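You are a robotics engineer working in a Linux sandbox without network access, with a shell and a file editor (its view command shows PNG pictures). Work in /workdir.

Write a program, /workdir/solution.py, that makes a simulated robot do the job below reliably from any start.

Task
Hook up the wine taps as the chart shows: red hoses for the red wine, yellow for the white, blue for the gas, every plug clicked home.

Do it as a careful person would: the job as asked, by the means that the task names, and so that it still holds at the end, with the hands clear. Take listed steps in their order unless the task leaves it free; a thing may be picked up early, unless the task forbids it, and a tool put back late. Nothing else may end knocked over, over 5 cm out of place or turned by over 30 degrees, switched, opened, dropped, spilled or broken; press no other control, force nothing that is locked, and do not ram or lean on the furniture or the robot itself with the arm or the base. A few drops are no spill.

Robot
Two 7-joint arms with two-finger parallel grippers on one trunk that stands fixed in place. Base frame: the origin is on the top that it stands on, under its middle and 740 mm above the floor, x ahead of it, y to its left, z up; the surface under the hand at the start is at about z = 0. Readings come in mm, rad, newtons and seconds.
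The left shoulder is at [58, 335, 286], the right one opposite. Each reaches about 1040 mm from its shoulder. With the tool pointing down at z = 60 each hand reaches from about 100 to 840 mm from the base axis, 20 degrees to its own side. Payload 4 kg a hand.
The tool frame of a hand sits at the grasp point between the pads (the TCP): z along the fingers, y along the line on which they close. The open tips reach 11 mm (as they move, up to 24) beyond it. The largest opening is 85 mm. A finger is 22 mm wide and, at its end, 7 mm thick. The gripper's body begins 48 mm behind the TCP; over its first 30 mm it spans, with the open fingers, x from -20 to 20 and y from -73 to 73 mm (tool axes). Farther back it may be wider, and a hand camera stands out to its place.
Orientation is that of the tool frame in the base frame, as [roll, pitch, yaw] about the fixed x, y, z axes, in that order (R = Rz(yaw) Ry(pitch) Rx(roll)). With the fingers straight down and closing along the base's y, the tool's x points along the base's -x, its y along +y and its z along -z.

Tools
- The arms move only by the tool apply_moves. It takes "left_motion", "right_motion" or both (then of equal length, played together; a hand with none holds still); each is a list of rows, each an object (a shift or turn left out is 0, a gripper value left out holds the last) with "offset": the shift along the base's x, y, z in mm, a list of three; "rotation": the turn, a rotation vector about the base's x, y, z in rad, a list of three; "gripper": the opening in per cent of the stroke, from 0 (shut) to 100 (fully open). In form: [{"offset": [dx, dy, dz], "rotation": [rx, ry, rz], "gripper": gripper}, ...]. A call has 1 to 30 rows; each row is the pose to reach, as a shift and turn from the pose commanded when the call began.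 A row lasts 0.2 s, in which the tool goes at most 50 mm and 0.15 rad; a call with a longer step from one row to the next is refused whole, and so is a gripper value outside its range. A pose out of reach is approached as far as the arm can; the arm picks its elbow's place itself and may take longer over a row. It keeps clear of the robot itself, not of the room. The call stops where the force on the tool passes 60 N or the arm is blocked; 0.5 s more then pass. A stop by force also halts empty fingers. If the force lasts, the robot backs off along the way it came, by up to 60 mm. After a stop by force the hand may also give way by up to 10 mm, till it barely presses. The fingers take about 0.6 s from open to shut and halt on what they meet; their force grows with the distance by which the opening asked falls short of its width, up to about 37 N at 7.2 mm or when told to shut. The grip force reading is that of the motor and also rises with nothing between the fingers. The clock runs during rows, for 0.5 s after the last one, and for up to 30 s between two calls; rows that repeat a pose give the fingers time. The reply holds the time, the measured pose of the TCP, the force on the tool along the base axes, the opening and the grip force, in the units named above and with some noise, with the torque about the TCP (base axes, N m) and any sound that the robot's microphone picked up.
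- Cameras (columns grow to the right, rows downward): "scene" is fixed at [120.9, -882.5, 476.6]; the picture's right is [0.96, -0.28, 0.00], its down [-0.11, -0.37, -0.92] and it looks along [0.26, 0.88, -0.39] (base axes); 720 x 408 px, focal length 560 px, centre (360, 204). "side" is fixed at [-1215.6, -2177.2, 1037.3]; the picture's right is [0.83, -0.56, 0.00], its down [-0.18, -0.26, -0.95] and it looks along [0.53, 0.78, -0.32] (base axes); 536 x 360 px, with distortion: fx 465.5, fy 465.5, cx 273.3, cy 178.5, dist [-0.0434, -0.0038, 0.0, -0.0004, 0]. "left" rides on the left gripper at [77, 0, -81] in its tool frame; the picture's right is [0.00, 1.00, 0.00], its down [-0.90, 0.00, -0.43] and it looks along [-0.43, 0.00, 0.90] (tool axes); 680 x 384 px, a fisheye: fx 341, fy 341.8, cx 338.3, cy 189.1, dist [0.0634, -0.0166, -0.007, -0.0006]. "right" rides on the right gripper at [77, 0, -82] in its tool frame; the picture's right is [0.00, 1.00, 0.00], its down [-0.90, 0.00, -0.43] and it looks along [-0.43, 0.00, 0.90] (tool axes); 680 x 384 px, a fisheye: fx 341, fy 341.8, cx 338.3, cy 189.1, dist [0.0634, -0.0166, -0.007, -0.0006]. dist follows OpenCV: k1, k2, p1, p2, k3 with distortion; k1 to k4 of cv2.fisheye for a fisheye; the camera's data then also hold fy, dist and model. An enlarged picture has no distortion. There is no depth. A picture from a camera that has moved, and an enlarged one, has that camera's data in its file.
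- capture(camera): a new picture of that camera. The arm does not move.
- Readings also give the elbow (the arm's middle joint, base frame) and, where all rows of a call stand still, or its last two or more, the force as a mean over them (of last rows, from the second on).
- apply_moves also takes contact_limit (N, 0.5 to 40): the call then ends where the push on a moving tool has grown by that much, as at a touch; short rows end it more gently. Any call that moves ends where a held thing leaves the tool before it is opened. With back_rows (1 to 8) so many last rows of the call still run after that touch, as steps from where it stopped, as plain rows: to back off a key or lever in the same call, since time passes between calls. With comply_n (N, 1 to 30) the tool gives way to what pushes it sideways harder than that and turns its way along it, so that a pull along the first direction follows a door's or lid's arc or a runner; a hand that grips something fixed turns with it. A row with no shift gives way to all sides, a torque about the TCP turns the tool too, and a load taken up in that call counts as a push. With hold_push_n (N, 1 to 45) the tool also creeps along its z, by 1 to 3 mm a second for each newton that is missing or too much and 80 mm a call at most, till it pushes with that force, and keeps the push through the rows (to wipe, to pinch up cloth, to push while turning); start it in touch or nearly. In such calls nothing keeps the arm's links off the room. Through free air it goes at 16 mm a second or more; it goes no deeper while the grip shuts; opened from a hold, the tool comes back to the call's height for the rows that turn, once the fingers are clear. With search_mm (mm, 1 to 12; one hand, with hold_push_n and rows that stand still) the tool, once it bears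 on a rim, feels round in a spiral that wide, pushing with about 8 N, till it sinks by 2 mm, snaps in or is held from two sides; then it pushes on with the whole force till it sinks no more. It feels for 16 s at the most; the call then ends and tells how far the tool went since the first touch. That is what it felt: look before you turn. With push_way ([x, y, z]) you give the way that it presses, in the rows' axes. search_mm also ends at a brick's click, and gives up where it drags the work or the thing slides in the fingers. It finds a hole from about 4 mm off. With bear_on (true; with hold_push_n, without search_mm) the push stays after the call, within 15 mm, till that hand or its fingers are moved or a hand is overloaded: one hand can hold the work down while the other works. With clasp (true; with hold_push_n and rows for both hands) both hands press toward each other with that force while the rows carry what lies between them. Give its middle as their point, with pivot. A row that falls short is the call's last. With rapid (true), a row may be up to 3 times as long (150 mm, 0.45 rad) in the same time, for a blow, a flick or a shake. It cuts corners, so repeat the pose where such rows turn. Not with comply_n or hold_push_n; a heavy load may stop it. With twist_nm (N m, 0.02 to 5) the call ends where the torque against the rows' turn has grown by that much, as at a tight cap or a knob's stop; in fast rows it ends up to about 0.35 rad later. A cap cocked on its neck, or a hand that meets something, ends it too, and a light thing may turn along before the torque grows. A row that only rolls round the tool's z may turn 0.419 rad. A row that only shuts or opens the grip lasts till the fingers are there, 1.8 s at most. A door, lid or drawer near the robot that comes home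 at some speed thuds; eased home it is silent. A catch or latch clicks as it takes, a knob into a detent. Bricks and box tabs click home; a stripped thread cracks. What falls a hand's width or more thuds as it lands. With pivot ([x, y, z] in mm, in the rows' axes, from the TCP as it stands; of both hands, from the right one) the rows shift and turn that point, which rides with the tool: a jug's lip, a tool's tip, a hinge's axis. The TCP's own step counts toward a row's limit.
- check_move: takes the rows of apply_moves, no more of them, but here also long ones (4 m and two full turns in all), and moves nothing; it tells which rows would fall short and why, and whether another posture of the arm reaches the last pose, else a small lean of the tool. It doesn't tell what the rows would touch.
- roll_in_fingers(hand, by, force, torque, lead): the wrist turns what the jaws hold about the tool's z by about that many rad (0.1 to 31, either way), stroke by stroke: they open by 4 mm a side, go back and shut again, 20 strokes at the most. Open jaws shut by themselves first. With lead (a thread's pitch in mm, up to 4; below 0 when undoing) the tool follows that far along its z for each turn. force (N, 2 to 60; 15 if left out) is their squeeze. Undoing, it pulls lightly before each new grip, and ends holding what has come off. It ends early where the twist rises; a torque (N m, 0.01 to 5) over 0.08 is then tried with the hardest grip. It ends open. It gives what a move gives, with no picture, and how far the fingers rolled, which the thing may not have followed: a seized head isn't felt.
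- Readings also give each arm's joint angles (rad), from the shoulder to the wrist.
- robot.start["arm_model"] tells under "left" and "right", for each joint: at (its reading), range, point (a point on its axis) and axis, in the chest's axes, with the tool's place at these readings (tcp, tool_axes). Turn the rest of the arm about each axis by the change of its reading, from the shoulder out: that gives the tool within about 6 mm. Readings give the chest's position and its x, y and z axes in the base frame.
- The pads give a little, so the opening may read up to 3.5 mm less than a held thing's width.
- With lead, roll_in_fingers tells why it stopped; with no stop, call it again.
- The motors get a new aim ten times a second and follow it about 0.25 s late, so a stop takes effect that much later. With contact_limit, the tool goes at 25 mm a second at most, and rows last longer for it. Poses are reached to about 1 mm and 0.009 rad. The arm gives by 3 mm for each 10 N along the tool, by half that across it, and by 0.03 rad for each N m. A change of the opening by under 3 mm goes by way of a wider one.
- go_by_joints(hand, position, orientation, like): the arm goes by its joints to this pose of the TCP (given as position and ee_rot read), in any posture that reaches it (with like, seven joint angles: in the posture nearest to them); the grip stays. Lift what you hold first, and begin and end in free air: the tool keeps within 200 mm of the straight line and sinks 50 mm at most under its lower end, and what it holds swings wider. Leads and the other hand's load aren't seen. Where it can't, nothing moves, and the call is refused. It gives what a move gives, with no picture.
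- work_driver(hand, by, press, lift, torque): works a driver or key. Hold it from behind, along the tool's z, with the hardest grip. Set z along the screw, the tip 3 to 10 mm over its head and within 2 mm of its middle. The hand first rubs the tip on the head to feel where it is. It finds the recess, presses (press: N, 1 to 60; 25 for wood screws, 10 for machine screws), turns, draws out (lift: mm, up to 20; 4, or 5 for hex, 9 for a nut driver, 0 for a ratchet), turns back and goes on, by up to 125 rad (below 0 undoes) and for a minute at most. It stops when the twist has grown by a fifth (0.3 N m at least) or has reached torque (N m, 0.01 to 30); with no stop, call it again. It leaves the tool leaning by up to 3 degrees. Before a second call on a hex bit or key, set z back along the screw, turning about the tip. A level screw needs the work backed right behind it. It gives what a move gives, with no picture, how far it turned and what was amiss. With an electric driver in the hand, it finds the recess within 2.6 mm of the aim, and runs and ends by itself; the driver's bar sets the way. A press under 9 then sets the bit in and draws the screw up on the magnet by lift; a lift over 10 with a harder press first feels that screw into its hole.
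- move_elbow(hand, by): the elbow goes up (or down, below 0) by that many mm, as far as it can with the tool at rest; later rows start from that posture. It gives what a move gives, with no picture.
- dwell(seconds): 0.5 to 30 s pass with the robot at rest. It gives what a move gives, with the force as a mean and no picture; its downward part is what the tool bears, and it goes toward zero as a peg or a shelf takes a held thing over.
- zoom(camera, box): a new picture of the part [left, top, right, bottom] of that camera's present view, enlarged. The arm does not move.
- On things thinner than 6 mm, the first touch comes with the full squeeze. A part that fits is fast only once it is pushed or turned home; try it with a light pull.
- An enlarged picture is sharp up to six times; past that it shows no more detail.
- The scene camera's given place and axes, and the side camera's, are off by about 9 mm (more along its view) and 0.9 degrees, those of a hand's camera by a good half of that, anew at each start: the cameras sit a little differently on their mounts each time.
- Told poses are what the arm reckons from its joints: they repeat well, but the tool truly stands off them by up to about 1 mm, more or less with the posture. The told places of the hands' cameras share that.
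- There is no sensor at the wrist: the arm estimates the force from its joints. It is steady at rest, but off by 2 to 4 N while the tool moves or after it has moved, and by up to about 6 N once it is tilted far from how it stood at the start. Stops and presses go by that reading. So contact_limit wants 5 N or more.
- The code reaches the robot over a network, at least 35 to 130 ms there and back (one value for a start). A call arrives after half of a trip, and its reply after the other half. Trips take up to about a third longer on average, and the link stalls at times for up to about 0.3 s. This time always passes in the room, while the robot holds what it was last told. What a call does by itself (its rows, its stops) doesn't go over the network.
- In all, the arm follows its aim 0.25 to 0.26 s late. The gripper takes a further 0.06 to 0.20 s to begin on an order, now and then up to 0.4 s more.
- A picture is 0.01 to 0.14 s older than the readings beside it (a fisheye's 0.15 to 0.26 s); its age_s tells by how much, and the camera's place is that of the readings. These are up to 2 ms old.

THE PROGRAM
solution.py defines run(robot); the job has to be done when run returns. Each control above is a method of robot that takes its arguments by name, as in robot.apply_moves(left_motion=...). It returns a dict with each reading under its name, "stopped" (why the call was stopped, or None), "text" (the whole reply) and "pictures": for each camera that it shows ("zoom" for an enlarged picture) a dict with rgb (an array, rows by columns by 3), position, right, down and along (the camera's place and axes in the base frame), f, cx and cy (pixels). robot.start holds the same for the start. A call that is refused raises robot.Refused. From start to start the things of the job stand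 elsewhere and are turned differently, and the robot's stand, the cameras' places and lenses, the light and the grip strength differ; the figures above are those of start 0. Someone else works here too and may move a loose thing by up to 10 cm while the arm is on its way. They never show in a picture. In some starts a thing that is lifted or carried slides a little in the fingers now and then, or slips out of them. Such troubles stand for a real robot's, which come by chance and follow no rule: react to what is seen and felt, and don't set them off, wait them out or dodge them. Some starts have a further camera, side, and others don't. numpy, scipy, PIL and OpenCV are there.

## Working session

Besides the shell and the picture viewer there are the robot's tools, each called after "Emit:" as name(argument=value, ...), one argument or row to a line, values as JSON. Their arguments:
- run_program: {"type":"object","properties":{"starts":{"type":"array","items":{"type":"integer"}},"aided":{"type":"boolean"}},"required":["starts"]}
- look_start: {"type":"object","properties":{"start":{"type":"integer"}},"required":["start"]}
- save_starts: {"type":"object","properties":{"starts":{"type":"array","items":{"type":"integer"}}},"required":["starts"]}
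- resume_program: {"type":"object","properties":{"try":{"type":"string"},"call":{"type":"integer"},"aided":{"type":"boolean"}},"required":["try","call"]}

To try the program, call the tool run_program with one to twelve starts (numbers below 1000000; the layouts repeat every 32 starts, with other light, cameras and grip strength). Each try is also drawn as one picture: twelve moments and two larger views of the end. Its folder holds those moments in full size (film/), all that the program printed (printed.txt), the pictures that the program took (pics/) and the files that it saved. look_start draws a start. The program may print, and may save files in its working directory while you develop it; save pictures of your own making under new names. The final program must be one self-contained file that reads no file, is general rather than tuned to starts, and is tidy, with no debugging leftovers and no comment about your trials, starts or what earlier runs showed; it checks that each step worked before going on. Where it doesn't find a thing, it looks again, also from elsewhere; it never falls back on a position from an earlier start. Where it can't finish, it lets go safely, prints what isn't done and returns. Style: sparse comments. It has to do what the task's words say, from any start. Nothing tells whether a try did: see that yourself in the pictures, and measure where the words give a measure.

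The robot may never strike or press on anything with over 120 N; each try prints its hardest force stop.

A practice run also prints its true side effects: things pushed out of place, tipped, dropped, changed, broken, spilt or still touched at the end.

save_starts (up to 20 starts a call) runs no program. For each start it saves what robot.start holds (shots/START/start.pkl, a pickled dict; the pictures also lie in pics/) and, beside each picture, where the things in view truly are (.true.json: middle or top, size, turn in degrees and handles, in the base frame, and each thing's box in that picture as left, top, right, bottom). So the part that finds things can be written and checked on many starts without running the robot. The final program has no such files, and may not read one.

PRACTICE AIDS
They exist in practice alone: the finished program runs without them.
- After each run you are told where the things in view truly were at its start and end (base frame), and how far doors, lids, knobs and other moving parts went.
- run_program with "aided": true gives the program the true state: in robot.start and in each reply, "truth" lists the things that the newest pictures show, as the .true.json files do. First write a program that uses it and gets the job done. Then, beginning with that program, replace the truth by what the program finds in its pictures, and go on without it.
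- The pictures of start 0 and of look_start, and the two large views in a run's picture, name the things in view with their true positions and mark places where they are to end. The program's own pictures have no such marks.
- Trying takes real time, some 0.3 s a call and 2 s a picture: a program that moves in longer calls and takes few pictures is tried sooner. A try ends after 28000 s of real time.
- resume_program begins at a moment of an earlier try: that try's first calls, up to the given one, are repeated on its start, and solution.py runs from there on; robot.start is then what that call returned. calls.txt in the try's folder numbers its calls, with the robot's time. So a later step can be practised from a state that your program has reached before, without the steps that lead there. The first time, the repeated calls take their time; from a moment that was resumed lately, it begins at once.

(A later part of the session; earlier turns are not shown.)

View /workdir/tmp/m.png

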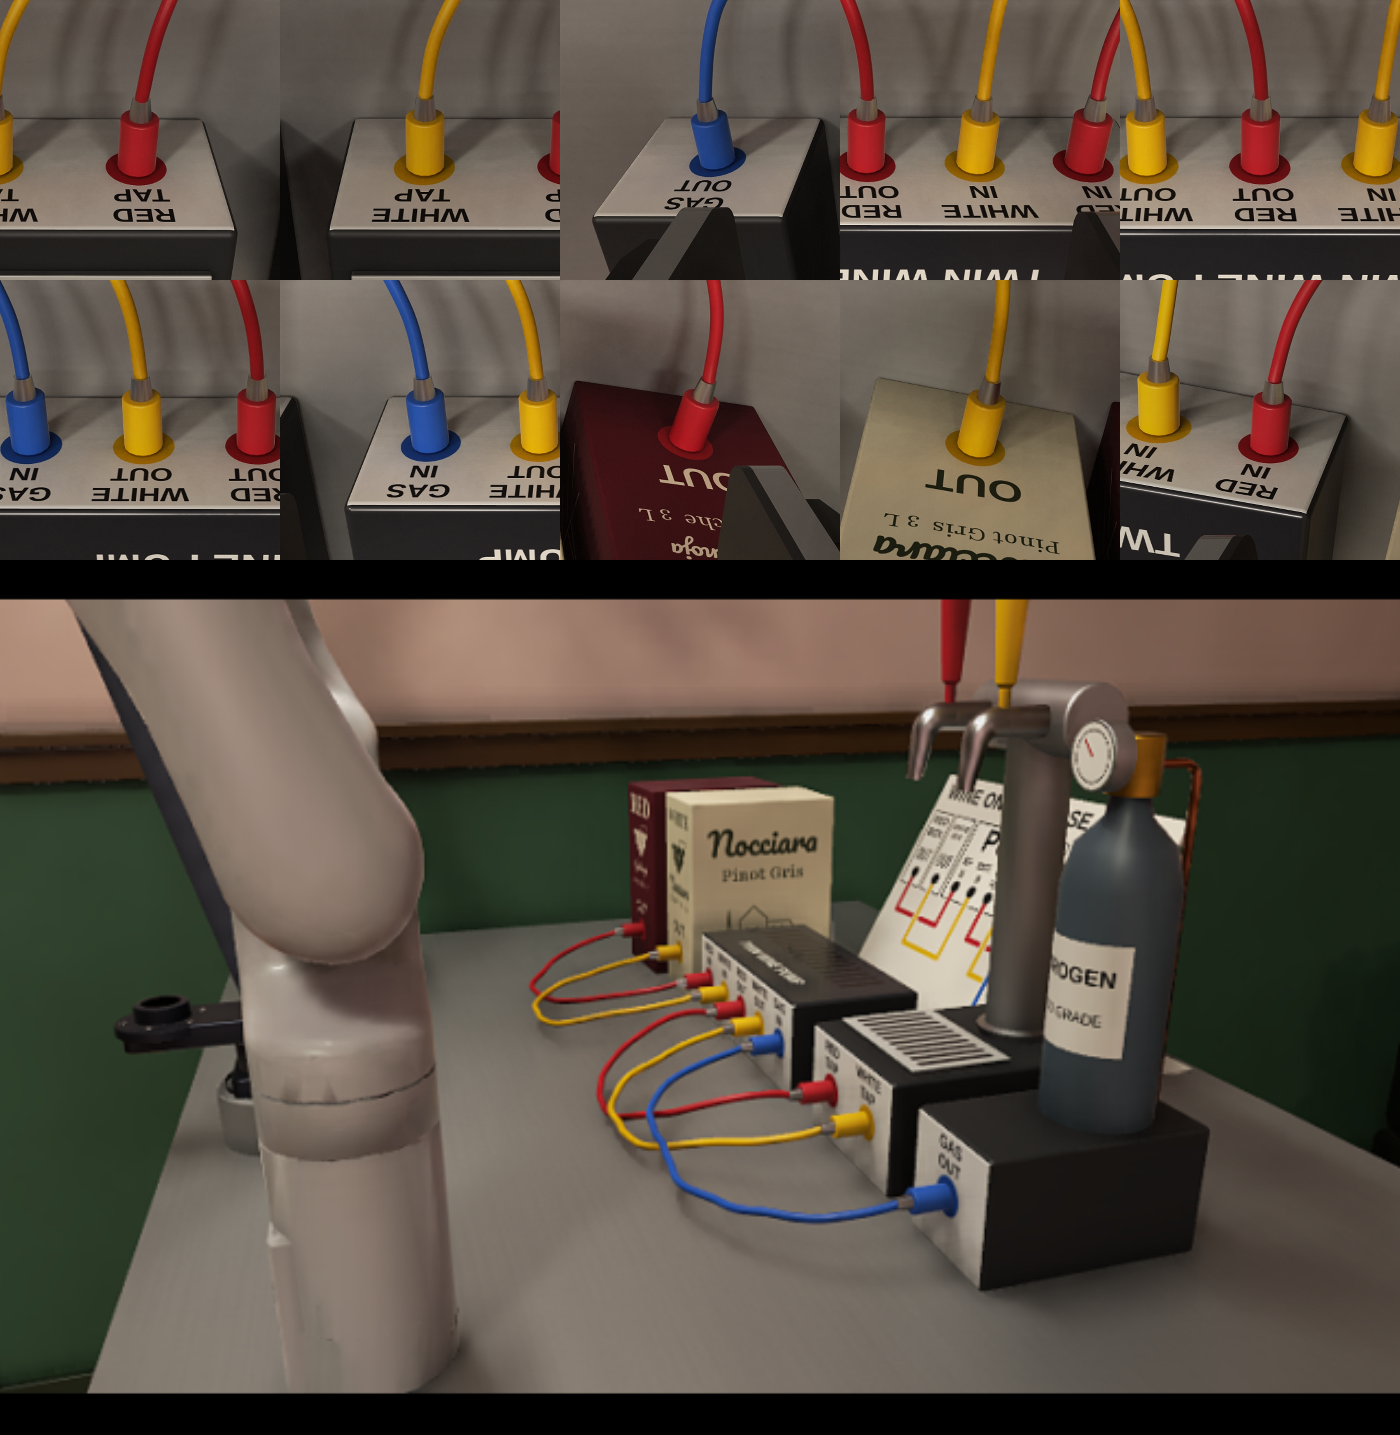

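Emit:
run_program(
  starts=[2049,2050,2051,2052,2053,2054,2055,2056,2057,2058],
)

```text
start 2049: the program ran to its end; ended at 859 s after 495 calls; force stops 0; side effects: none; picture: runs/025_start2049/film.png
truly, at the start (base frame, mm): red hose middle [246.0, 251.0, 4.0]; red plug middle [342.0, 327.0, 9.0], turned -76.0 degrees; red plug middle [366.0, 230.0, 9.0], turned -76.0 degrees; yellow hose middle [179.0, 109.0, 6.0]; yellow plug middle [284.0, 172.0, 9.0], turned -83.0 degrees; yellow plug middle [296.0, 72.0, 9.0], turned -84.0 degrees; red hose middle [241.0, 66.0, 4.0]; red plug middle [349.0, 124.0, 9.0], turned -86.0 degrees; red plug middle [355.0, 24.0, 9.0], turned -86.0 degrees; yellow hose middle [261.0, -76.0, 4.0]; yellow plug middle [371.0, -22.0, 9.0], turned -88.0 degrees; yellow plug middle [374.0, -123.0, 9.0], turned -88.0 degrees; blue hose middle [155.0, -202.0, 4.0]; blue plug middle [298.0, -177.0, 9.0], turned -116.0 degrees; blue plug middle [222.0, -330.0, 9.0], turned -116.0 degrees; red wine box middle [497.0, 385.0, 110.0], turned -90.0 degrees
truly, at the end (base frame, mm): red hose middle [305.0, 271.0, 29.0]; red plug middle [404.0, 385.0, 45.0], turned -90.0 degrees; red plug middle [404.0, 155.0, 45.0], turned -91.0 degrees; yellow hose middle [294.0, 182.0, 28.0]; yellow plug middle [400.0, 257.0, 45.0], turned -92.0 degrees; yellow plug middle [404.0, 105.0, 45.0], turned -90.0 degrees; red hose middle [302.0, -52.0, 30.0]; red plug middle [404.0, 55.0, 45.0], turned -90.0 degrees; red plug middle [404.0, -158.0, 45.0], turned -90.0 degrees; yellow hose middle [305.0, -108.0, 27.0]; yellow plug middle [404.0, 5.0, 45.0], turned -89.0 degrees; yellow plug middle [404.0, -222.0, 45.0],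 turned -91.0 degrees; blue hose middle [308.0, -192.0, 25.0]; blue plug middle [404.0, -45.0, 45.0], turned -90.0 degrees; blue plug middle [404.0, -340.0, 45.0], turned -90.0 degrees
Done: every plug clicked home as the chart shows.

start 2050: the program ran to its end; ended at 726 s after 419 calls; force stops 0; side effects: none; picture: runs/025_start2050/film.png
truly, at the start (base frame, mm): red hose middle [220.0, 317.0, 4.0]; red plug middle [328.0, 374.0, 9.0], turned -86.0 degrees; red plug middle [335.0, 274.0, 9.0], turned -86.0 degrees; yellow hose middle [155.0, 114.0, 6.0]; yellow plug middle [272.0, 150.0, 9.0], turned -98.0 degrees; yellow plug middle [259.0, 49.0, 9.0], turned -97.0 degrees; red hose middle [214.0, 16.0, 4.0]; red plug middle [313.0, 88.0, 9.0], turned -80.0 degrees; red plug middle [334.0, -21.0, 9.0], turned -83.0 degrees; yellow hose middle [226.0, -186.0, 4.0]; yellow plug middle [282.0, -77.0, 9.0], turned -52.0 degrees; yellow plug middle [344.0, -156.0, 9.0], turned -51.0 degrees; blue hose middle [212.0, -262.0, 7.0]; blue plug middle [339.0, -305.0, 9.0], turned -145.0 degrees; blue plug middle [250.0, -385.0, 9.0], turned -124.0 degrees; white wine box middle [488.0, 207.0, 110.0], turned -89.0 degrees
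truly, at the end (base frame, mm): red hose middle [305.0, 220.0, 31.0]; red plug middle [404.0, 335.0, 45.0], turned -90.0 degrees; red plug middle [404.0, 105.0, 45.0], turned -91.0 degrees; yellow hose middle [292.0, 128.0, 24.0]; yellow plug middle [394.0, 205.0, 45.0], turned -89.0 degrees; yellow plug middle [404.0, 55.0, 45.0], turned -90.0 degrees; red hose middle [302.0, -102.0, 31.0]; red plug middle [404.0, 5.0, 45.0], turned -90.0 degrees; red plug middle [404.0, -208.0, 45.0], turned -90.0 degrees; yellow hose middle [305.0, -158.0, 26.0]; yellow plug middle [404.0, -45.0, 45.0], turned -90.0 degrees; yellow plug middle [404.0, -272.0, 45.0], turned -90.0 degrees; blue hose middle [307.0, -243.0, 30.0]; blue plug middle [404.0, -95.0, 45.0], turned -89.0 degrees; blue plug middle [404.0, -390.0, 45.0], turned -91.0 degrees
Done: every plug clicked home as the chart shows.

start 2051: the program ran to its end; ended at 855 s after 502 calls; force stops 0; side effects: none; picture: runs/025_start2051/film.png
truly, at the start (base frame, mm): red hose middle [227.0, 364.0, 4.0]; red plug middle [348.0, 380.0, 9.0], turned -106.0 degrees; red plug middle [320.0, 284.0, 9.0], turned -106.0 degrees; yellow hose middle [251.0, 94.0, 4.0]; yellow plug middle [369.0, 126.0, 9.0], turned -99.0 degrees; yellow plug middle [353.0, 27.0, 9.0], turned -99.0 degrees; red hose middle [246.0, 23.0, 5.0]; red plug middle [355.0, 74.0, 8.0], turned -89.0 degrees; red plug middle [360.0, -19.0, 9.0], turned -87.0 degrees; yellow hose middle [232.0, -94.0, 4.0]; yellow plug middle [355.0, -92.0, 9.0], turned -113.0 degrees; yellow plug middle [316.0, -184.0, 9.0], turned -113.0 degrees; blue hose middle [224.0, -344.0, 4.0]; blue plug middle [348.0, -269.0, 9.0], turned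 -95.0 degrees; blue plug middle [334.0, -438.0, 9.0], turned -95.0 degrees; white wine box middle [493.0, 221.0, 110.0], turned -87.0 degrees
truly, at the end (base frame, mm): red hose middle [304.0, 219.0, 30.0]; red plug middle [401.0, 341.0, 45.0], turned -84.0 degrees; red plug middle [404.0, 105.0, 45.0], turned -91.0 degrees; yellow hose middle [295.0, 133.0, 24.0]; yellow plug middle [400.0, 215.0, 45.0], turned -87.0 degrees; yellow plug middle [404.0, 55.0, 45.0], turned -90.0 degrees; red hose middle [302.0, -102.0, 30.0]; red plug middle [404.0, 5.0, 45.0], turned -90.0 degrees; red plug middle [404.0, -208.0, 45.0], turned -90.0 degrees; yellow hose middle [305.0, -155.0, 25.0]; yellow plug middle [404.0, -45.0, 45.0], turned -89.0 degrees; yellow plug middle [403.0, -271.0, 45.0], turned -92.0 degrees; blue hose middle [307.0, -243.0, 29.0]; blue plug middle [404.0, -95.0, 45.0], turned -89.0 degrees; blue plug middle [404.0, -390.0, 45.0], turned -90.0 degrees
Done: every plug clicked home as the chart shows.

start 2052: the program ran to its end; ended at 822 s after 477 calls; force stops 0; side effects: none; picture: runs/025_start2052/film.png
truly, at the start (base frame, mm): red hose middle [142.0, 219.0, 4.0]; red plug middle [261.0, 249.0, 9.0], turned -100.0 degrees; red plug middle [244.0, 151.0, 9.0], turned -100.0 degrees; yellow hose middle [224.0, 29.0, 6.0]; yellow plug middle [296.0, 117.0, 9.0], turned -66.0 degrees; yellow plug middle [347.0, 50.0, 9.0], turned -59.0 degrees; red hose middle [234.0, 19.0, 4.0]; red plug middle [355.0, 72.0, 9.0], turned -87.0 degrees; red plug middle [335.0, -48.0, 9.0], turned -96.0 degrees; yellow hose middle [233.0, -154.0, 4.0]; yellow plug middle [339.0, -94.0, 9.0], turned -85.0 degrees; yellow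 plug middle [348.0, -193.0, 9.0], turned -85.0 degrees; blue hose middle [202.0, -377.0, 4.0]; blue plug middle [294.0, -266.0, 9.0], turned -76.0 degrees; blue plug middle [336.0, -431.0, 9.0], turned -76.0 degrees; white wine box middle [490.0, 213.0, 110.0], turned -92.0 degrees
truly, at the end (base frame, mm): red hose middle [304.0, 218.0, 31.0]; red plug middle [404.0, 332.0, 45.0], turned -89.0 degrees; red plug middle [404.0, 105.0, 45.0], turned -91.0 degrees; yellow hose middle [293.0, 135.0, 25.0]; yellow plug middle [396.0, 216.0, 45.0], turned -92.0 degrees; yellow plug middle [404.0, 55.0, 45.0], turned -90.0 degrees; red hose middle [302.0, -102.0, 30.0]; red plug middle [404.0, 5.0, 45.0], turned -90.0 degrees; red plug middle [404.0, -208.0, 45.0], turned -90.0 degrees; yellow hose middle [305.0, -159.0, 24.0]; yellow plug middle [404.0, -46.0, 45.0], turned -88.0 degrees; yellow plug middle [404.0, -272.0, 45.0], turned -91.0 degrees; blue hose middle [307.0, -242.0, 29.0]; blue plug middle [404.0, -95.0, 45.0], turned -89.0 degrees; blue plug middle [404.0, -390.0, 45.0], turned -91.0 degrees
Done: every plug clicked home as the chart shows.

start 2053: the program ran to its end; ended at 814 s after 463 calls; force stops 0; side effects: none; picture: runs/025_start2053/film.png
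truly, at the start (base frame, mm): red hose middle [228.0, 372.0, 4.0]; red plug middle [350.0, 364.0, 9.0], turned -118.0 degrees; red plug middle [303.0, 276.0, 9.0], turned -118.0 degrees; yellow hose middle [197.0, 113.0, 4.0]; yellow plug middle [264.0, 216.0, 9.0], turned -57.0 degrees; yellow plug middle [318.0, 132.0, 9.0], turned -57.0 degrees; red hose middle [203.0, -29.0, 8.0]; red plug middle [308.0, 15.0, 8.0], turned -88.0 degrees; red plug middle [308.0, -10.0, 9.0], turned -58.0 degrees; yellow hose middle [249.0, -132.0, 4.0]; yellow plug middle [353.0, -76.0, 9.0], turned -88.0 degrees; yellow plug middle [368.0, -174.0, 9.0], turned -87.0 degrees; blue hose middle [147.0, -127.0, 7.0]; blue plug middle [277.0, -95.0, 9.0], turned -113.0 degrees; blue plug middle [242.0, -226.0, 9.0], turned -100.0 degrees; white wine box middle [487.0, 217.0, 110.0], turned -90.0 degrees
truly, at the end (base frame, mm): red hose middle [305.0, 220.0, 31.0]; red plug middle [405.0, 335.0, 45.0], turned -90.0 degrees; red plug middle [404.0, 105.0, 45.0], turned -90.0 degrees; yellow hose middle [292.0, 135.0, 24.0]; yellow plug middle [393.0, 217.0, 45.0], turned -90.0 degrees; yellow plug middle [404.0, 55.0, 45.0], turned -90.0 degrees; red hose middle [303.0, -104.0, 28.0]; red plug middle [404.0, 5.0, 45.0], turned -90.0 degrees; red plug middle [404.0, -208.0, 45.0], turned -90.0 degrees; yellow hose middle [305.0, -158.0, 26.0]; yellow plug middle [404.0, -45.0, 45.0], turned -89.0 degrees; yellow plug middle [404.0, -272.0, 45.0], turned -91.0 degrees; blue hose middle [306.0, -243.0, 34.0]; blue plug middle [404.0, -95.0, 45.0], turned -89.0 degrees; blue plug middle [404.0, -390.0, 45.0], turned -91.0 degrees
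Done: every plug clicked home as the chart shows.

start 2054: the program ran to its end; ended at 945 s after 536 calls; force stops 0; side effects: none; picture: runs/025_start2054/film.png
truly, at the start (base frame, mm): red hose middle [122.0, 189.0, 4.0]; red plug middle [236.0, 235.0, 9.0], turned -92.0 degrees; red plug middle [232.0, 135.0, 9.0], turned -92.0 degrees; yellow hose middle [218.0, -8.0, 4.0]; yellow plug middle [309.0, 69.0, 9.0], turned -77.0 degrees; yellow plug middle [343.0, -30.0, 9.0], turned -78.0 degrees; red hose middle [218.0, -63.0, 5.0]; red plug middle [323.0, -14.0, 9.0], turned -89.0 degrees; red plug middle [333.0, -76.0, 9.0], turned -73.0 degrees; yellow hose middle [247.0, -177.0, 4.0]; yellow plug middle [364.0, -145.0, 9.0], turned -99.0 degrees; yellow plug middle [351.0, -245.0, 9.0], turned -99.0 degrees; blue hose middle [184.0, -219.0, 5.0]; blue plug middle [325.0, -188.0, 9.0], turned -113.0 degrees; blue plug middle [259.0, -340.0, 9.0], turned -112.0 degrees; white wine box middle [497.0, 170.0, 110.0], turned -90.0 degrees
truly, at the end (base frame, mm): red hose middle [300.0, 168.0, 30.0]; red plug middle [393.0, 285.0, 45.0], turned -89.0 degrees; red plug middle [404.0, 55.0, 45.0], turned -91.0 degrees; yellow hose middle [298.0, 89.0, 25.0]; yellow plug middle [404.0, 170.0, 45.0], turned -90.0 degrees; yellow plug middle [404.0, 5.0, 45.0], turned -90.0 degrees; red hose middle [302.0, -152.0, 32.0]; red plug middle [404.0, -45.0, 45.0], turned -90.0 degrees; red plug middle [404.0, -258.0, 45.0], turned -91.0 degrees; yellow hose middle [305.0, -209.0, 25.0]; yellow plug middle [404.0, -95.0, 45.0], turned -90.0 degrees; yellow plug middle [404.0, -322.0, 45.0], turned -90.0 degrees; blue hose middle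 [307.0, -293.0, 31.0]; blue plug middle [404.0, -145.0, 45.0], turned -89.0 degrees; blue plug middle [404.0, -440.0, 45.0], turned -91.0 degrees
Done: every plug clicked home as the chart shows.

start 2055: the program ran to its end; ended at 827 s after 473 calls; force stops 0; side effects: none; picture: runs/025_start2055/film.png
truly, at the start (base frame, mm): red hose middle [207.0, 334.0, 4.0]; red plug middle [327.0, 357.0, 9.0], turned -103.0 degrees; red plug middle [304.0, 259.0, 9.0], turned -103.0 degrees; yellow hose middle [248.0, 177.0, 4.0]; yellow plug middle [367.0, 208.0, 9.0], turned -100.0 degrees; yellow plug middle [350.0, 109.0, 9.0], turned -100.0 degrees; red hose middle [247.0, 20.0, 4.0]; red plug middle [359.0, 70.0, 9.0], turned -90.0 degrees; red plug middle [359.0, -30.0, 9.0], turned -90.0 degrees; yellow hose middle [248.0, -128.0, 4.0]; yellow plug middle [364.0, -92.0, 9.0], turned -98.0 degrees; yellow plug middle [352.0, -192.0, 9.0], turned -96.0 degrees; blue hose middle [207.0, -259.0, 5.0]; blue plug middle [283.0, -144.0, 9.0], turned -71.0 degrees; blue plug middle [348.0, -284.0, 9.0], turned -66.0 degrees; white wine box middle [495.0, 218.0, 110.0], turned -94.0 degrees
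truly, at the end (base frame, mm): red hose middle [303.0, 220.0, 30.0]; red plug middle [398.0, 343.0, 45.0], turned -83.0 degrees; red plug middle [404.0, 105.0, 45.0], turned -91.0 degrees; yellow hose middle [297.0, 142.0, 25.0]; yellow plug middle [402.0, 225.0, 45.0], turned -94.0 degrees; yellow plug middle [404.0, 55.0, 45.0], turned -90.0 degrees; red hose middle [303.0, -101.0, 27.0]; red plug middle [404.0, 5.0, 45.0], turned -90.0 degrees; red plug middle [404.0, -208.0, 45.0], turned -90.0 degrees; yellow hose middle [304.0, -159.0, 29.0]; yellow plug middle [404.0, -45.0, 45.0], turned -89.0 degrees; yellow plug middle [404.0, -272.0, 45.0], turned -91.0 degrees; blue hose middle [306.0, -243.0, 34.0]; blue plug middle [404.0, -96.0, 45.0], turned -88.0 degrees; blue plug middle [404.0, -390.0, 45.0], turned -91.0 degrees
Done: every plug clicked home as the chart shows.

start 2056: the program ran to its end; ended at 1211 s after 632 calls; force stops 0; side effects: none; picture: runs/025_start2056/film.png
truly, at the start (base frame, mm): red hose middle [230.0, 404.0, 4.0]; red plug middle [338.0, 460.0, 9.0], turned -87.0 degrees; red plug middle [344.0, 360.0, 9.0], turned -87.0 degrees; yellow hose middle [246.0, 167.0, 4.0]; yellow plug middle [356.0, 217.0, 9.0], turned -89.0 degrees; yellow plug middle [359.0, 125.0, 9.0], turned -87.0 degrees; red hose middle [250.0, 220.0, 5.0]; red plug middle [361.0, 258.0, 8.0], turned -94.0 degrees; red plug middle [360.0, 197.0, 9.0], turned -77.0 degrees; yellow hose middle [195.0, -60.0, 4.0]; yellow plug middle [289.0, 18.0, 9.0], turned -74.0 degrees; yellow plug middle [316.0, -78.0, 9.0], turned -74.0 degrees; blue hose middle [231.0, -308.0, 4.0]; blue plug middle [301.0, -181.0, 9.0], turned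 -65.0 degrees; blue plug middle [374.0, -335.0, 9.0], turned -65.0 degrees; red wine box middle [491.0, 451.0, 110.0], turned -83.0 degrees
truly, at the end (base frame, mm): red hose middle [303.0, 319.0, 31.0]; red plug middle [400.0, 439.0, 45.0], turned -82.0 degrees; red plug middle [404.0, 205.0, 45.0], turned -91.0 degrees; yellow hose middle [297.0, 237.0, 26.0]; yellow plug middle [405.0, 320.0, 45.0], turned -90.0 degrees; yellow plug middle [404.0, 155.0, 45.0], turned -90.0 degrees; red hose middle [303.0, -1.0, 26.0]; red plug middle [404.0, 105.0, 45.0], turned -90.0 degrees; red plug middle [404.0, -108.0, 45.0], turned -91.0 degrees; yellow hose middle [304.0, -58.0, 29.0]; yellow plug middle [404.0, 55.0, 45.0], turned -89.0 degrees; yellow plug middle [404.0, -172.0, 45.0], turned -90.0 degrees; blue hose middle [306.0, -142.0, 32.0]; blue plug middle [404.0, 5.0, 45.0], turned -89.0 degrees; blue plug middle [404.0, -290.0, 45.0], turned -91.0 degrees
Done: every plug clicked home as the chart shows.

start 2057: the program ran to its end; ended at 755 s after 439 calls; force stops 0; side effects: none; picture: runs/025_start2057/film.png
truly, at the start (base frame, mm): red hose middle [215.0, 369.0, 4.0]; red plug middle [329.0, 412.0, 9.0], turned -93.0 degrees; red plug middle [323.0, 312.0, 9.0], turned -93.0 degrees; yellow hose middle [178.0, 190.0, 4.0]; yellow plug middle [294.0, 231.0, 9.0], turned -95.0 degrees; yellow plug middle [286.0, 131.0, 9.0], turned -95.0 degrees; red hose middle [188.0, 47.0, 4.0]; red plug middle [309.0, 62.0, 9.0], turned -107.0 degrees; red plug middle [280.0, -33.0, 9.0], turned -107.0 degrees; yellow hose middle [187.0, -186.0, 6.0]; yellow plug middle [245.0, -70.0, 9.0], turned -49.0 degrees; yellow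 plug middle [317.0, -186.0, 9.0], turned -67.0 degrees; blue hose middle [117.0, -196.0, 4.0]; blue plug middle [244.0, -138.0, 9.0], turned -103.0 degrees; blue plug middle [221.0, -293.0, 9.0], turned -96.0 degrees; white wine box middle [448.0, 220.0, 110.0], turned -90.0 degrees
truly, at the end (base frame, mm): red hose middle [255.0, 220.0, 33.0]; red plug middle [354.0, 335.0, 45.0], turned -90.0 degrees; red plug middle [354.0, 105.0, 45.0], turned -90.0 degrees; yellow hose middle [248.0, 142.0, 24.0]; yellow plug middle [354.0, 220.0, 45.0], turned -90.0 degrees; yellow plug middle [354.0, 55.0, 45.0], turned -90.0 degrees; red hose middle [252.0, -102.0, 29.0]; red plug middle [354.0, 5.0, 45.0], turned -90.0 degrees; red plug middle [354.0, -208.0, 45.0], turned -90.0 degrees; yellow hose middle [255.0, -159.0, 27.0]; yellow plug middle [354.0, -45.0, 45.0], turned -90.0 degrees; yellow plug middle [354.0, -272.0, 45.0], turned -91.0 degrees; blue hose middle [258.0, -243.0, 25.0]; blue plug middle [354.0, -95.0, 45.0], turned -90.0 degrees; blue plug middle [354.0, -390.0, 45.0], turned -91.0 degrees
Done: every plug clicked home as the chart shows.

start 2058: the program ran to its end; ended at 754 s after 445 calls; force stops 0; side effects: none; picture: runs/025_start2058/film.png
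truly, at the start (base frame, mm): red hose middle [212.0, 281.0, 4.0]; red plug middle [322.0, 334.0, 9.0], turned -88.0 degrees; red plug middle [325.0, 234.0, 9.0], turned -88.0 degrees; yellow hose middle [156.0, 128.0, 4.0]; yellow plug middle [267.0, 178.0, 9.0], turned -90.0 degrees; yellow plug middle [268.0, 79.0, 9.0], turned -90.0 degrees; red hose middle [248.0, 73.0, 5.0]; red plug middle [351.0, 139.0, 9.0], turned -81.0 degrees; red plug middle [367.0, 41.0, 8.0], turned -82.0 degrees; yellow hose middle [226.0, 11.0, 6.0]; yellow plug middle [335.0, 77.0, 9.0], turned -88.0 degrees; yellow plug middle [337.0, -23.0, 9.0], turned -89.0 degrees; blue hose middle [216.0, -257.0, 4.0]; blue plug middle [344.0, -190.0, 9.0], turned -98.0 degrees; blue plug middle [319.0, -358.0, 9.0], turned -98.0 degrees; red wine box middle [498.0, 385.0, 110.0], turned -90.0 degrees
truly, at the end (base frame, mm): red hose middle [305.0, 271.0, 28.0]; red plug middle [404.0, 385.0, 45.0], turned -89.0 degrees; red plug middle [404.0, 156.0, 45.0], turned -92.0 degrees; yellow hose middle [297.0, 189.0, 28.0]; yellow plug middle [404.0, 270.0, 45.0], turned -90.0 degrees; yellow plug middle [404.0, 105.0, 45.0], turned -90.0 degrees; red hose middle [303.0, -52.0, 25.0]; red plug middle [404.0, 55.0, 45.0], turned -90.0 degrees; red plug middle [404.0, -158.0, 45.0], turned -90.0 degrees; yellow hose middle [304.0, -115.0, 32.0]; yellow plug middle [404.0, 5.0, 45.0], turned -89.0 degrees; yellow plug middle [404.0, -222.0, 45.0], turned -91.0 degrees; blue hose middle [307.0, -192.0, 29.0]; blue plug middle [404.0, -45.0, 45.0], turned -89.0 degrees; blue plug middle [404.0, -340.0, 45.0], turned -91.0 degrees
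Done: every plug clicked home as the chart shows.
```

Emit:
run_program(
  starts=[3083,3084,3085,3086,3089,3090,3097,3098,3099,3101],
)

```text
start 3083: the program ran to its end; ended at 896 s after 518 calls; force stops 0; side effects: none; picture: runs/026_start3083/film.png
truly, at the start (base frame, mm): red hose middle [196.0, 95.0, 5.0]; red plug middle [299.0, 165.0, 9.0], turned -77.0 degrees; red plug middle [310.0, 73.0, 8.0], turned -75.0 degrees; yellow hose middle [221.0, 74.0, 5.0]; yellow plug middle [345.0, 111.0, 9.0], turned -96.0 degrees; yellow plug middle [316.0, -6.0, 9.0], turned -105.0 degrees; red hose middle [198.0, -21.0, 6.0]; red plug middle [312.0, -25.0, 9.0], turned -118.0 degrees; red plug middle [287.0, -108.0, 9.0], turned -113.0 degrees; yellow hose middle [208.0, -281.0, 4.0]; yellow plug middle [289.0, -190.0, 9.0], turned -65.0 degrees; yellow plug middle [326.0, -273.0, 9.0], turned -60.0 degrees; blue hose middle [184.0, -418.0, 5.0]; blue plug middle [316.0, -406.0, 9.0], turned -119.0 degrees; blue plug middle [274.0, -504.0, 9.0], turned -95.0 degrees; white wine box middle [497.0, 120.0, 110.0], turned -90.0 degrees
truly, at the end (base frame, mm): red hose middle [305.0, 120.0, 30.0]; red plug middle [404.0, 235.0, 45.0], turned -89.0 degrees; red plug middle [404.0, 5.0, 45.0], turned -91.0 degrees; yellow hose middle [298.0, 38.0, 25.0]; yellow plug middle [405.0, 120.0, 45.0], turned -90.0 degrees; yellow plug middle [404.0, -45.0, 45.0], turned -90.0 degrees; red hose middle [303.0, -203.0, 28.0]; red plug middle [404.0, -95.0, 45.0], turned -90.0 degrees; red plug middle [404.0, -308.0, 45.0], turned -91.0 degrees; yellow hose middle [305.0, -259.0, 26.0]; yellow plug middle [404.0, -145.0, 45.0], turned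 -90.0 degrees; yellow plug middle [404.0, -372.0, 45.0], turned -91.0 degrees; blue hose middle [307.0, -343.0, 33.0]; blue plug middle [404.0, -195.0, 45.0], turned -89.0 degrees; blue plug middle [404.0, -490.0, 45.0], turned -91.0 degrees
Done: every plug clicked home as the chart shows.

start 3084: the program ran to its end; ended at 878 s after 489 calls; force stops 0; side effects: none; picture: runs/026_start3084/film.png
truly, at the start (base frame, mm): red hose middle [213.0, 210.0, 4.0]; red plug middle [327.0, 257.0, 9.0], turned -92.0 degrees; red plug middle [323.0, 157.0, 9.0], turned -92.0 degrees; yellow hose middle [209.0, 52.0, 4.0]; yellow plug middle [315.0, 114.0, 9.0], turned -84.0 degrees; yellow plug middle [326.0, 15.0, 9.0], turned -84.0 degrees; red hose middle [256.0, -89.0, 4.0]; red plug middle [372.0, -46.0, 9.0], turned -94.0 degrees; red plug middle [363.0, -147.0, 9.0], turned -92.0 degrees; yellow hose middle [179.0, -98.0, 6.0]; yellow plug middle [295.0, -116.0, 9.0], turned -123.0 degrees; yellow plug middle [260.0, -187.0, 9.0], turned -115.0 degrees; blue hose middle [231.0, -433.0, 4.0]; blue plug middle [333.0, -331.0, 9.0], turned -81.0 degrees; blue plug middle [360.0, -499.0, 9.0], turned -81.0 degrees; white wine box middle [493.0, 102.0, 110.0], turned -90.0 degrees
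truly, at the end (base frame, mm): red hose middle [305.0, 120.0, 31.0]; red plug middle [404.0, 235.0, 45.0], turned -89.0 degrees; red plug middle [404.0, 5.0, 45.0], turned -91.0 degrees; yellow hose middle [294.0, 27.0, 25.0]; yellow plug middle [399.0, 101.0, 45.0], turned -90.0 degrees; yellow plug middle [404.0, -45.0, 45.0], turned -90.0 degrees; red hose middle [302.0, -202.0, 30.0]; red plug middle [404.0, -95.0, 45.0], turned -90.0 degrees; red plug middle [404.0, -308.0, 45.0], turned -90.0 degrees; yellow hose middle [305.0, -259.0, 28.0]; yellow plug middle [404.0, -145.0, 45.0], turned -90.0 degrees; yellow plug middle [404.0, -372.0, 45.0], turned -91.0 degrees; blue hose middle [308.0, -343.0, 26.0]; blue plug middle [404.0, -195.0, 45.0], turned -89.0 degrees; blue plug middle [404.0, -490.0, 45.0], turned -91.0 degrees
Done: every plug clicked home as the chart shows.

start 3085: the program ran to its end; ended at 891 s after 532 calls; force stops 0; side effects: none; picture: runs/026_start3085/film.png
truly, at the start (base frame, mm): red hose middle [214.0, 365.0, 4.0]; red plug middle [314.0, 436.0, 9.0], turned -79.0 degrees; red plug middle [333.0, 338.0, 9.0], turned -79.0 degrees; yellow hose middle [230.0, 123.0, 8.0]; yellow plug middle [328.0, 188.0, 8.0], turned -82.0 degrees; yellow plug middle [351.0, 98.0, 9.0], turned -79.0 degrees; red hose middle [258.0, 74.0, 4.0]; red plug middle [368.0, 136.0, 9.0], turned -83.0 degrees; red plug middle [371.0, 36.0, 9.0], turned -83.0 degrees; yellow hose middle [159.0, 21.0, 6.0]; yellow plug middle [273.0, 67.0, 9.0], turned -94.0 degrees; yellow plug middle [267.0, -51.0, 9.0], turned -102.0 degrees; blue hose middle [223.0, -217.0, 4.0]; blue plug middle [360.0, -172.0, 9.0], turned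 -107.0 degrees; blue plug middle [309.0, -334.0, 9.0], turned -107.0 degrees; red wine box middle [498.0, 385.0, 110.0], turned -90.0 degrees
truly, at the end (base frame, mm): red hose middle [305.0, 271.0, 30.0]; red plug middle [404.0, 385.0, 45.0], turned -90.0 degrees; red plug middle [404.0, 155.0, 45.0], turned -91.0 degrees; yellow hose middle [298.0, 188.0, 25.0]; yellow plug middle [405.0, 270.0, 45.0], turned -90.0 degrees; yellow plug middle [404.0, 105.0, 45.0], turned -90.0 degrees; red hose middle [302.0, -53.0, 30.0]; red plug middle [404.0, 55.0, 45.0], turned -90.0 degrees; red plug middle [404.0, -158.0, 45.0], turned -91.0 degrees; yellow hose middle [304.0, -107.0, 28.0]; yellow plug middle [404.0, 5.0, 45.0], turned -89.0 degrees; yellow plug middle [404.0, -221.0, 45.0], turned -92.0 degrees; blue hose middle [308.0, -192.0, 27.0]; blue plug middle [404.0, -45.0, 45.0], turned -89.0 degrees; blue plug middle [404.0, -340.0, 45.0], turned -90.0 degrees
Setback: the fingers came down on something
Setback: the fingers came down on something
Done: every plug clicked home as the chart shows.

start 3086: the program ran to its end; ended at 787 s after 452 calls; force stops 0; side effects: none; picture: runs/026_start3086/film.png
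truly, at the start (base frame, mm): red hose middle [232.0, 244.0, 4.0]; red plug middle [353.0, 263.0, 9.0], turned -105.0 degrees; red plug middle [327.0, 167.0, 9.0], turned -105.0 degrees; yellow hose middle [219.0, 175.0, 5.0]; yellow plug middle [332.0, 208.0, 8.0], turned -98.0 degrees; yellow plug middle [329.0, 124.0, 9.0], turned -93.0 degrees; red hose middle [243.0, 37.0, 4.0]; red plug middle [361.0, 68.0, 9.0], turned -99.0 degrees; red plug middle [345.0, -31.0, 9.0], turned -99.0 degrees; yellow hose middle [209.0, -156.0, 4.0]; yellow plug middle [306.0, -82.0, 9.0], turned -77.0 degrees; yellow plug middle [331.0, -181.0, 9.0], turned -79.0 degrees; blue hose middle [208.0, -191.0, 6.0]; blue plug middle [353.0, -164.0, 9.0], turned -113.0 degrees; blue plug middle [281.0, -303.0, 9.0], turned -107.0 degrees; white wine box middle [496.0, 215.0, 110.0], turned -88.0 degrees
truly, at the end (base frame, mm): red hose middle [306.0, 220.0, 28.0]; red plug middle [404.0, 335.0, 45.0], turned -90.0 degrees; red plug middle [404.0, 105.0, 45.0], turned -91.0 degrees; yellow hose middle [295.0, 133.0, 27.0]; yellow plug middle [403.0, 212.0, 45.0], turned -88.0 degrees; yellow plug middle [404.0, 55.0, 45.0], turned -90.0 degrees; red hose middle [302.0, -102.0, 30.0]; red plug middle [404.0, 5.0, 45.0], turned -90.0 degrees; red plug middle [404.0, -208.0, 45.0], turned -90.0 degrees; yellow hose middle [305.0, -159.0, 24.0]; yellow plug middle [404.0, -46.0, 45.0], turned -89.0 degrees; yellow plug middle [404.0, -272.0, 45.0], turned -90.0 degrees; blue hose middle [307.0, -243.0, 29.0]; blue plug middle [404.0, -95.0, 45.0], turned -89.0 degrees; blue plug middle [404.0, -390.0, 45.0], turned -91.0 degrees
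Done: every plug clicked home as the chart shows.

start 3089: the program ran to its end; ended at 873 s after 480 calls; force stops 0; side effects: none; picture: runs/026_start3089/film.png
truly, at the start (base frame, mm): red hose middle [239.0, 353.0, 4.0]; red plug middle [321.0, 443.0, 9.0], turned -66.0 degrees; red plug middle [361.0, 352.0, 9.0], turned -66.0 degrees; yellow hose middle [182.0, 148.0, 4.0]; yellow plug middle [301.0, 174.0, 9.0], turned -101.0 degrees; yellow plug middle [281.0, 76.0, 9.0], turned -101.0 degrees; red hose middle [241.0, -55.0, 5.0]; red plug middle [343.0, 11.0, 9.0], turned -80.0 degrees; red plug middle [358.0, -80.0, 9.0], turned -78.0 degrees; yellow hose middle [217.0, -93.0, 4.0]; yellow plug middle [329.0, -42.0, 9.0], turned -88.0 degrees; yellow plug middle [328.0, -142.0, 9.0], turned -89.0 degrees; blue hose middle [226.0, -260.0, 4.0]; blue plug middle [362.0, -212.0, 9.0], turned -107.0 degrees; blue plug middle [314.0, -375.0, 9.0], turned -107.0 degrees; white wine box middle [492.0, 262.0, 110.0], turned -86.0 degrees
truly, at the end (base frame, mm): red hose middle [305.0, 270.0, 32.0]; red plug middle [404.0, 385.0, 45.0], turned -89.0 degrees; red plug middle [404.0, 155.0, 45.0], turned -90.0 degrees; yellow hose middle [294.0, 178.0, 24.0]; yellow plug middle [399.0, 255.0, 45.0], turned -86.0 degrees; yellow plug middle [404.0, 105.0, 45.0], turned -90.0 degrees; red hose middle [302.0, -51.0, 28.0]; red plug middle [404.0, 55.0, 45.0], turned -90.0 degrees; red plug middle [404.0, -158.0, 45.0], turned -91.0 degrees; yellow hose middle [305.0, -109.0, 26.0]; yellow plug middle [404.0, 5.0, 45.0], turned -89.0 degrees; yellow plug middle [404.0, -222.0, 45.0], turned -91.0 degrees; blue hose middle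 [306.0, -193.0, 32.0]; blue plug middle [404.0, -46.0, 45.0], turned -89.0 degrees; blue plug middle [404.0, -340.0, 45.0], turned -91.0 degrees
Done: every plug clicked home as the chart shows.

start 3090: the program ran to its end; ended at 752 s after 429 calls; force stops 0; side effects: none; picture: runs/026_start3090/film.png
truly, at the start (base frame, mm): red hose middle [182.0, 81.0, 6.0]; red plug middle [246.0, 179.0, 8.0], turned -59.0 degrees; red plug middle [301.0, 110.0, 9.0], turned -54.0 degrees; yellow hose middle [215.0, 104.0, 7.0]; yellow plug middle [347.0, 139.0, 9.0], turned -96.0 degrees; yellow plug middle [296.0, 9.0, 8.0], turned -112.0 degrees; red hose middle [209.0, -98.0, 4.0]; red plug middle [318.0, -42.0, 9.0], turned -87.0 degrees; red plug middle [324.0, -142.0, 9.0], turned -87.0 degrees; yellow hose middle [192.0, -253.0, 4.0]; yellow plug middle [299.0, -193.0, 9.0], turned -85.0 degrees; yellow plug middle [308.0, -293.0, 9.0], turned -85.0 degrees; blue hose middle [176.0, -439.0, 4.0]; blue plug middle [286.0, -346.0, 9.0], turned -86.0 degrees; blue plug middle [299.0, -515.0, 9.0], turned -86.0 degrees; white wine box middle [494.0, 115.0, 110.0], turned -88.0 degrees
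truly, at the end (base frame, mm): red hose middle [305.0, 121.0, 31.0]; red plug middle [404.0, 238.0, 45.0], turned -88.0 degrees; red plug middle [404.0, 5.0, 45.0], turned -91.0 degrees; yellow hose middle [297.0, 34.0, 24.0]; yellow plug middle [404.0, 113.0, 45.0], turned -89.0 degrees; yellow plug middle [404.0, -45.0, 45.0], turned -90.0 degrees; red hose middle [302.0, -202.0, 31.0]; red plug middle [404.0, -95.0, 45.0], turned -90.0 degrees; red plug middle [404.0, -308.0, 45.0], turned -90.0 degrees; yellow hose middle [305.0, -260.0, 25.0]; yellow plug middle [404.0, -146.0, 45.0], turned -88.0 degrees; yellow plug middle [404.0, -372.0, 45.0], turned -90.0 degrees; blue hose middle [307.0, -343.0, 31.0]; blue plug middle [404.0, -196.0, 45.0], turned -89.0 degrees; blue plug middle [404.0, -490.0, 45.0], turned -91.0 degrees
Done: every plug clicked home as the chart shows.

start 3097: the program ran to its end; ended at 1483 s after 714 calls; force stops 0; side effects: none; picture: runs/026_start3097/film.png
truly, at the start (base frame, mm): red hose middle [221.0, 440.0, 4.0]; red plug middle [328.0, 500.0, 9.0], turned -85.0 degrees; red plug middle [337.0, 400.0, 9.0], turned -85.0 degrees; yellow hose middle [248.0, 320.0, 4.0]; yellow plug middle [370.0, 328.0, 9.0], turned -110.0 degrees; yellow plug middle [335.0, 234.0, 9.0], turned -110.0 degrees; red hose middle [244.0, 88.0, 4.0]; red plug middle [330.0, 174.0, 9.0], turned -72.0 degrees; red plug middle [370.0, 74.0, 9.0], turned -74.0 degrees; yellow hose middle [163.0, 74.0, 6.0]; yellow plug middle [281.0, 103.0, 9.0], turned -99.0 degrees; yellow plug middle [268.0, 23.0, 9.0], turned -90.0 degrees; blue hose middle [231.0, -217.0, 4.0]; blue plug middle [344.0, -127.0, 9.0], turned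 -88.0 degrees; blue plug middle [352.0, -297.0, 9.0], turned -88.0 degrees; red wine box middle [498.0, 435.0, 110.0], turned -90.0 degrees
truly, at the end (base frame, mm): red hose middle [305.0, 320.0, 31.0]; red plug middle [404.0, 435.0, 45.0], turned -89.0 degrees; red plug middle [404.0, 205.0, 45.0], turned -90.0 degrees; yellow hose middle [298.0, 238.0, 26.0]; yellow plug middle [405.0, 320.0, 45.0], turned -90.0 degrees; yellow plug middle [404.0, 155.0, 45.0], turned -90.0 degrees; red hose middle [303.0, -1.0, 26.0]; red plug middle [404.0, 105.0, 45.0], turned -90.0 degrees; red plug middle [404.0, -108.0, 45.0], turned -90.0 degrees; yellow hose middle [304.0, -58.0, 28.0]; yellow plug middle [404.0, 55.0, 45.0], turned -89.0 degrees; yellow plug middle [404.0, -172.0, 45.0], turned -91.0 degrees; blue hose middle [306.0, -143.0, 32.0]; blue plug middle [404.0, 4.0, 45.0], turned -89.0 degrees; blue plug middle [404.0, -290.0, 45.0], turned -91.0 degrees
Done: every plug clicked home as the chart shows.

start 3098: the program ran to its end; ended at 918 s after 490 calls; force stops 0; side effects: none; picture: runs/026_start3098/film.png
truly, at the start (base frame, mm): red hose middle [243.0, 437.0, 4.0]; red plug middle [363.0, 460.0, 9.0], turned -103.0 degrees; red plug middle [340.0, 363.0, 9.0], turned -103.0 degrees; yellow hose middle [228.0, 152.0, 4.0]; yellow plug middle [348.0, 182.0, 9.0], turned -100.0 degrees; yellow plug middle [329.0, 83.0, 9.0], turned -100.0 degrees; red hose middle [211.0, 85.0, 5.0]; red plug middle [324.0, 125.0, 8.0], turned -94.0 degrees; red plug middle [321.0, 41.0, 9.0], turned -87.0 degrees; yellow hose middle [210.0, -118.0, 4.0]; yellow plug middle [297.0, -32.0, 9.0], turned -70.0 degrees; yellow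 plug middle [332.0, -126.0, 9.0], turned -70.0 degrees; blue hose middle [239.0, -268.0, 4.0]; blue plug middle [355.0, -182.0, 9.0], turned -90.0 degrees; blue plug middle [356.0, -352.0, 9.0], turned -90.0 degrees; white wine box middle [498.0, 270.0, 110.0], turned -90.0 degrees
truly, at the end (base frame, mm): red hose middle [305.0, 270.0, 31.0]; red plug middle [404.0, 385.0, 45.0], turned -90.0 degrees; red plug middle [404.0, 155.0, 45.0], turned -91.0 degrees; yellow hose middle [298.0, 188.0, 25.0]; yellow plug middle [405.0, 270.0, 45.0], turned -90.0 degrees; yellow plug middle [404.0, 105.0, 45.0], turned -90.0 degrees; red hose middle [302.0, -52.0, 29.0]; red plug middle [404.0, 55.0, 45.0], turned -90.0 degrees; red plug middle [404.0, -158.0, 45.0], turned -90.0 degrees; yellow hose middle [305.0, -108.0, 27.0]; yellow plug middle [404.0, 5.0, 45.0], turned -89.0 degrees; yellow plug middle [404.0, -222.0, 45.0], turned -90.0 degrees; blue hose middle [308.0, -192.0, 26.0]; blue plug middle [404.0, -45.0, 45.0], turned -89.0 degrees; blue plug middle [404.0, -340.0, 45.0], turned -90.0 degrees
Done: every plug clicked home as the chart shows.

start 3099: the program ran to its end; ended at 793 s after 459 calls; force stops 0; side effects: none; picture: runs/026_start3099/film.png
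truly, at the start (base frame, mm): red hose middle [225.0, 313.0, 4.0]; red plug middle [336.0, 364.0, 9.0], turned -90.0 degrees; red plug middle [337.0, 264.0, 9.0], turned -90.0 degrees; yellow hose middle [236.0, 121.0, 4.0]; yellow plug middle [321.0, 210.0, 9.0], turned -68.0 degrees; yellow plug middle [359.0, 117.0, 9.0], turned -68.0 degrees; red hose middle [235.0, 2.0, 4.0]; red plug middle [341.0, 65.0, 9.0], turned -83.0 degrees; red plug middle [350.0, -31.0, 9.0], turned -81.0 degrees; yellow hose middle [220.0, -147.0, 6.0]; yellow plug middle [336.0, -111.0, 9.0], turned -95.0 degrees; yellow plug middle [326.0, -190.0, 9.0], turned -87.0 degrees; blue hose middle [251.0, -207.0, 4.0]; blue plug middle [373.0, -130.0, 9.0], turned -94.0 degrees; blue plug middle [363.0, -300.0, 9.0], turned -93.0 degrees; white wine box middle [497.0, 220.0, 110.0], turned -90.0 degrees
truly, at the end (base frame, mm): red hose middle [304.0, 218.0, 30.0]; red plug middle [404.0, 332.0, 45.0], turned -88.0 degrees; red plug middle [404.0, 106.0, 45.0], turned -92.0 degrees; yellow hose middle [297.0, 138.0, 25.0]; yellow plug middle [404.0, 220.0, 45.0], turned -90.0 degrees; yellow plug middle [404.0, 55.0, 45.0], turned -90.0 degrees; red hose middle [303.0, -101.0, 25.0]; red plug middle [404.0, 5.0, 45.0], turned -90.0 degrees; red plug middle [404.0, -208.0, 45.0], turned -90.0 degrees; yellow hose middle [304.0, -159.0, 30.0]; yellow plug middle [404.0, -45.0, 45.0], turned -89.0 degrees; yellow plug middle [404.0, -272.0, 45.0], turned -91.0 degrees; blue hose middle [307.0, -243.0, 29.0]; blue plug middle [404.0, -95.0, 45.0], turned -89.0 degrees; blue plug middle [404.0, -390.0, 45.0], turned -90.0 degrees
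Done: every plug clicked home as the chart shows.

start 3101: the program ran to its end; ended at 727 s after 438 calls; force stops 0; side effects: none; picture: runs/026_start3101/film.png
truly, at the start (base frame, mm): red hose middle [207.0, 327.0, 4.0]; red plug middle [316.0, 381.0, 9.0], turned -87.0 degrees; red plug middle [321.0, 282.0, 9.0], turned -87.0 degrees; yellow hose middle [241.0, 84.0, 4.0]; yellow plug middle [359.0, 117.0, 9.0], turned -98.0 degrees; yellow plug middle [345.0, 18.0, 9.0], turned -99.0 degrees; red hose middle [221.0, 3.0, 6.0]; red plug middle [331.0, 45.0, 9.0], turned -93.0 degrees; red plug middle [335.0, -34.0, 9.0], turned -85.0 degrees; yellow hose middle [238.0, -162.0, 4.0]; yellow plug middle [335.0, -88.0, 9.0], turned -77.0 degrees; yellow plug middle [358.0, -185.0, 9.0], turned -77.0 degrees; blue hose middle [198.0, -340.0, 4.0]; blue plug middle [304.0, -242.0, 9.0], turned -83.0 degrees; blue plug middle [324.0, -411.0, 9.0], turned -83.0 degrees; white wine box middle [497.0, 220.0, 110.0], turned -90.0 degrees
truly, at the end (base frame, mm): red hose middle [301.0, 217.0, 30.0]; red plug middle [396.0, 339.0, 45.0], turned -83.0 degrees; red plug middle [404.0, 105.0, 45.0], turned -90.0 degrees; yellow hose middle [297.0, 138.0, 25.0]; yellow plug middle [404.0, 220.0, 45.0], turned -90.0 degrees; yellow plug middle [404.0, 55.0, 45.0], turned -90.0 degrees; red hose middle [303.0, -102.0, 26.0]; red plug middle [404.0, 5.0, 45.0], turned -90.0 degrees; red plug middle [404.0, -208.0, 45.0], turned -90.0 degrees; yellow hose middle [305.0, -158.0, 24.0]; yellow plug middle [404.0, -45.0, 45.0], turned -89.0 degrees; yellow plug middle [404.0, -272.0, 45.0], turned -91.0 degrees; blue hose middle [306.0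, -241.0, 31.0]; blue plug middle [404.0, -95.0, 45.0], turned -89.0 degrees; blue plug middle [404.0, -389.0, 45.0], turned -92.0 degrees
Done: every plug clicked home as the chart shows.
```

```bash
cd /workdir; md5sum solution.py final_024.py; ls runs/026_start3097; head -5 runs/026_start3097/calls.txt | cut -c1-250; echo; cat runs/02[456]_*/printed.txt | sort | uniq -c; grep -rilE "leant|thud|slipp|left the tool" runs/02[456]_*/*.txt | head; grep -c hold_push runs/02[456]_*/calls.txt | sed 's/.*start//; s/.calls.txt//' | tr '\n' ' '
```

```text
48612bae3c1bb577f50e5da7df5f98b7  solution.py
48612bae3c1bb577f50e5da7df5f98b7  final_024.py
calls.txt
film
film.png
pics
printed.txt
solution.py
1 1.6 s apply_moves
2 3.0 s apply_moves
3 18.2 s go_by_joints
4 20.0 s go_by_joints
5 22.8 s go_by_joints

     32 Done: every plug clicked home as the chart shows.
      3 Setback: the fingers came down on something
1024:0 1039:0 1040:0 1043:0 1044:0 1045:0 1046:0 1047:0 1048:0 1052:0 1054:0 1055:0 2049:0 2050:0 2051:0 2052:0 2053:0 2054:0 2055:0 2056:0 2057:0 2058:0 3083:0 3084:0 3085:0 3086:0 3089:0 3090:0 3097:0 3098:0 3099:0 3101:0 
```

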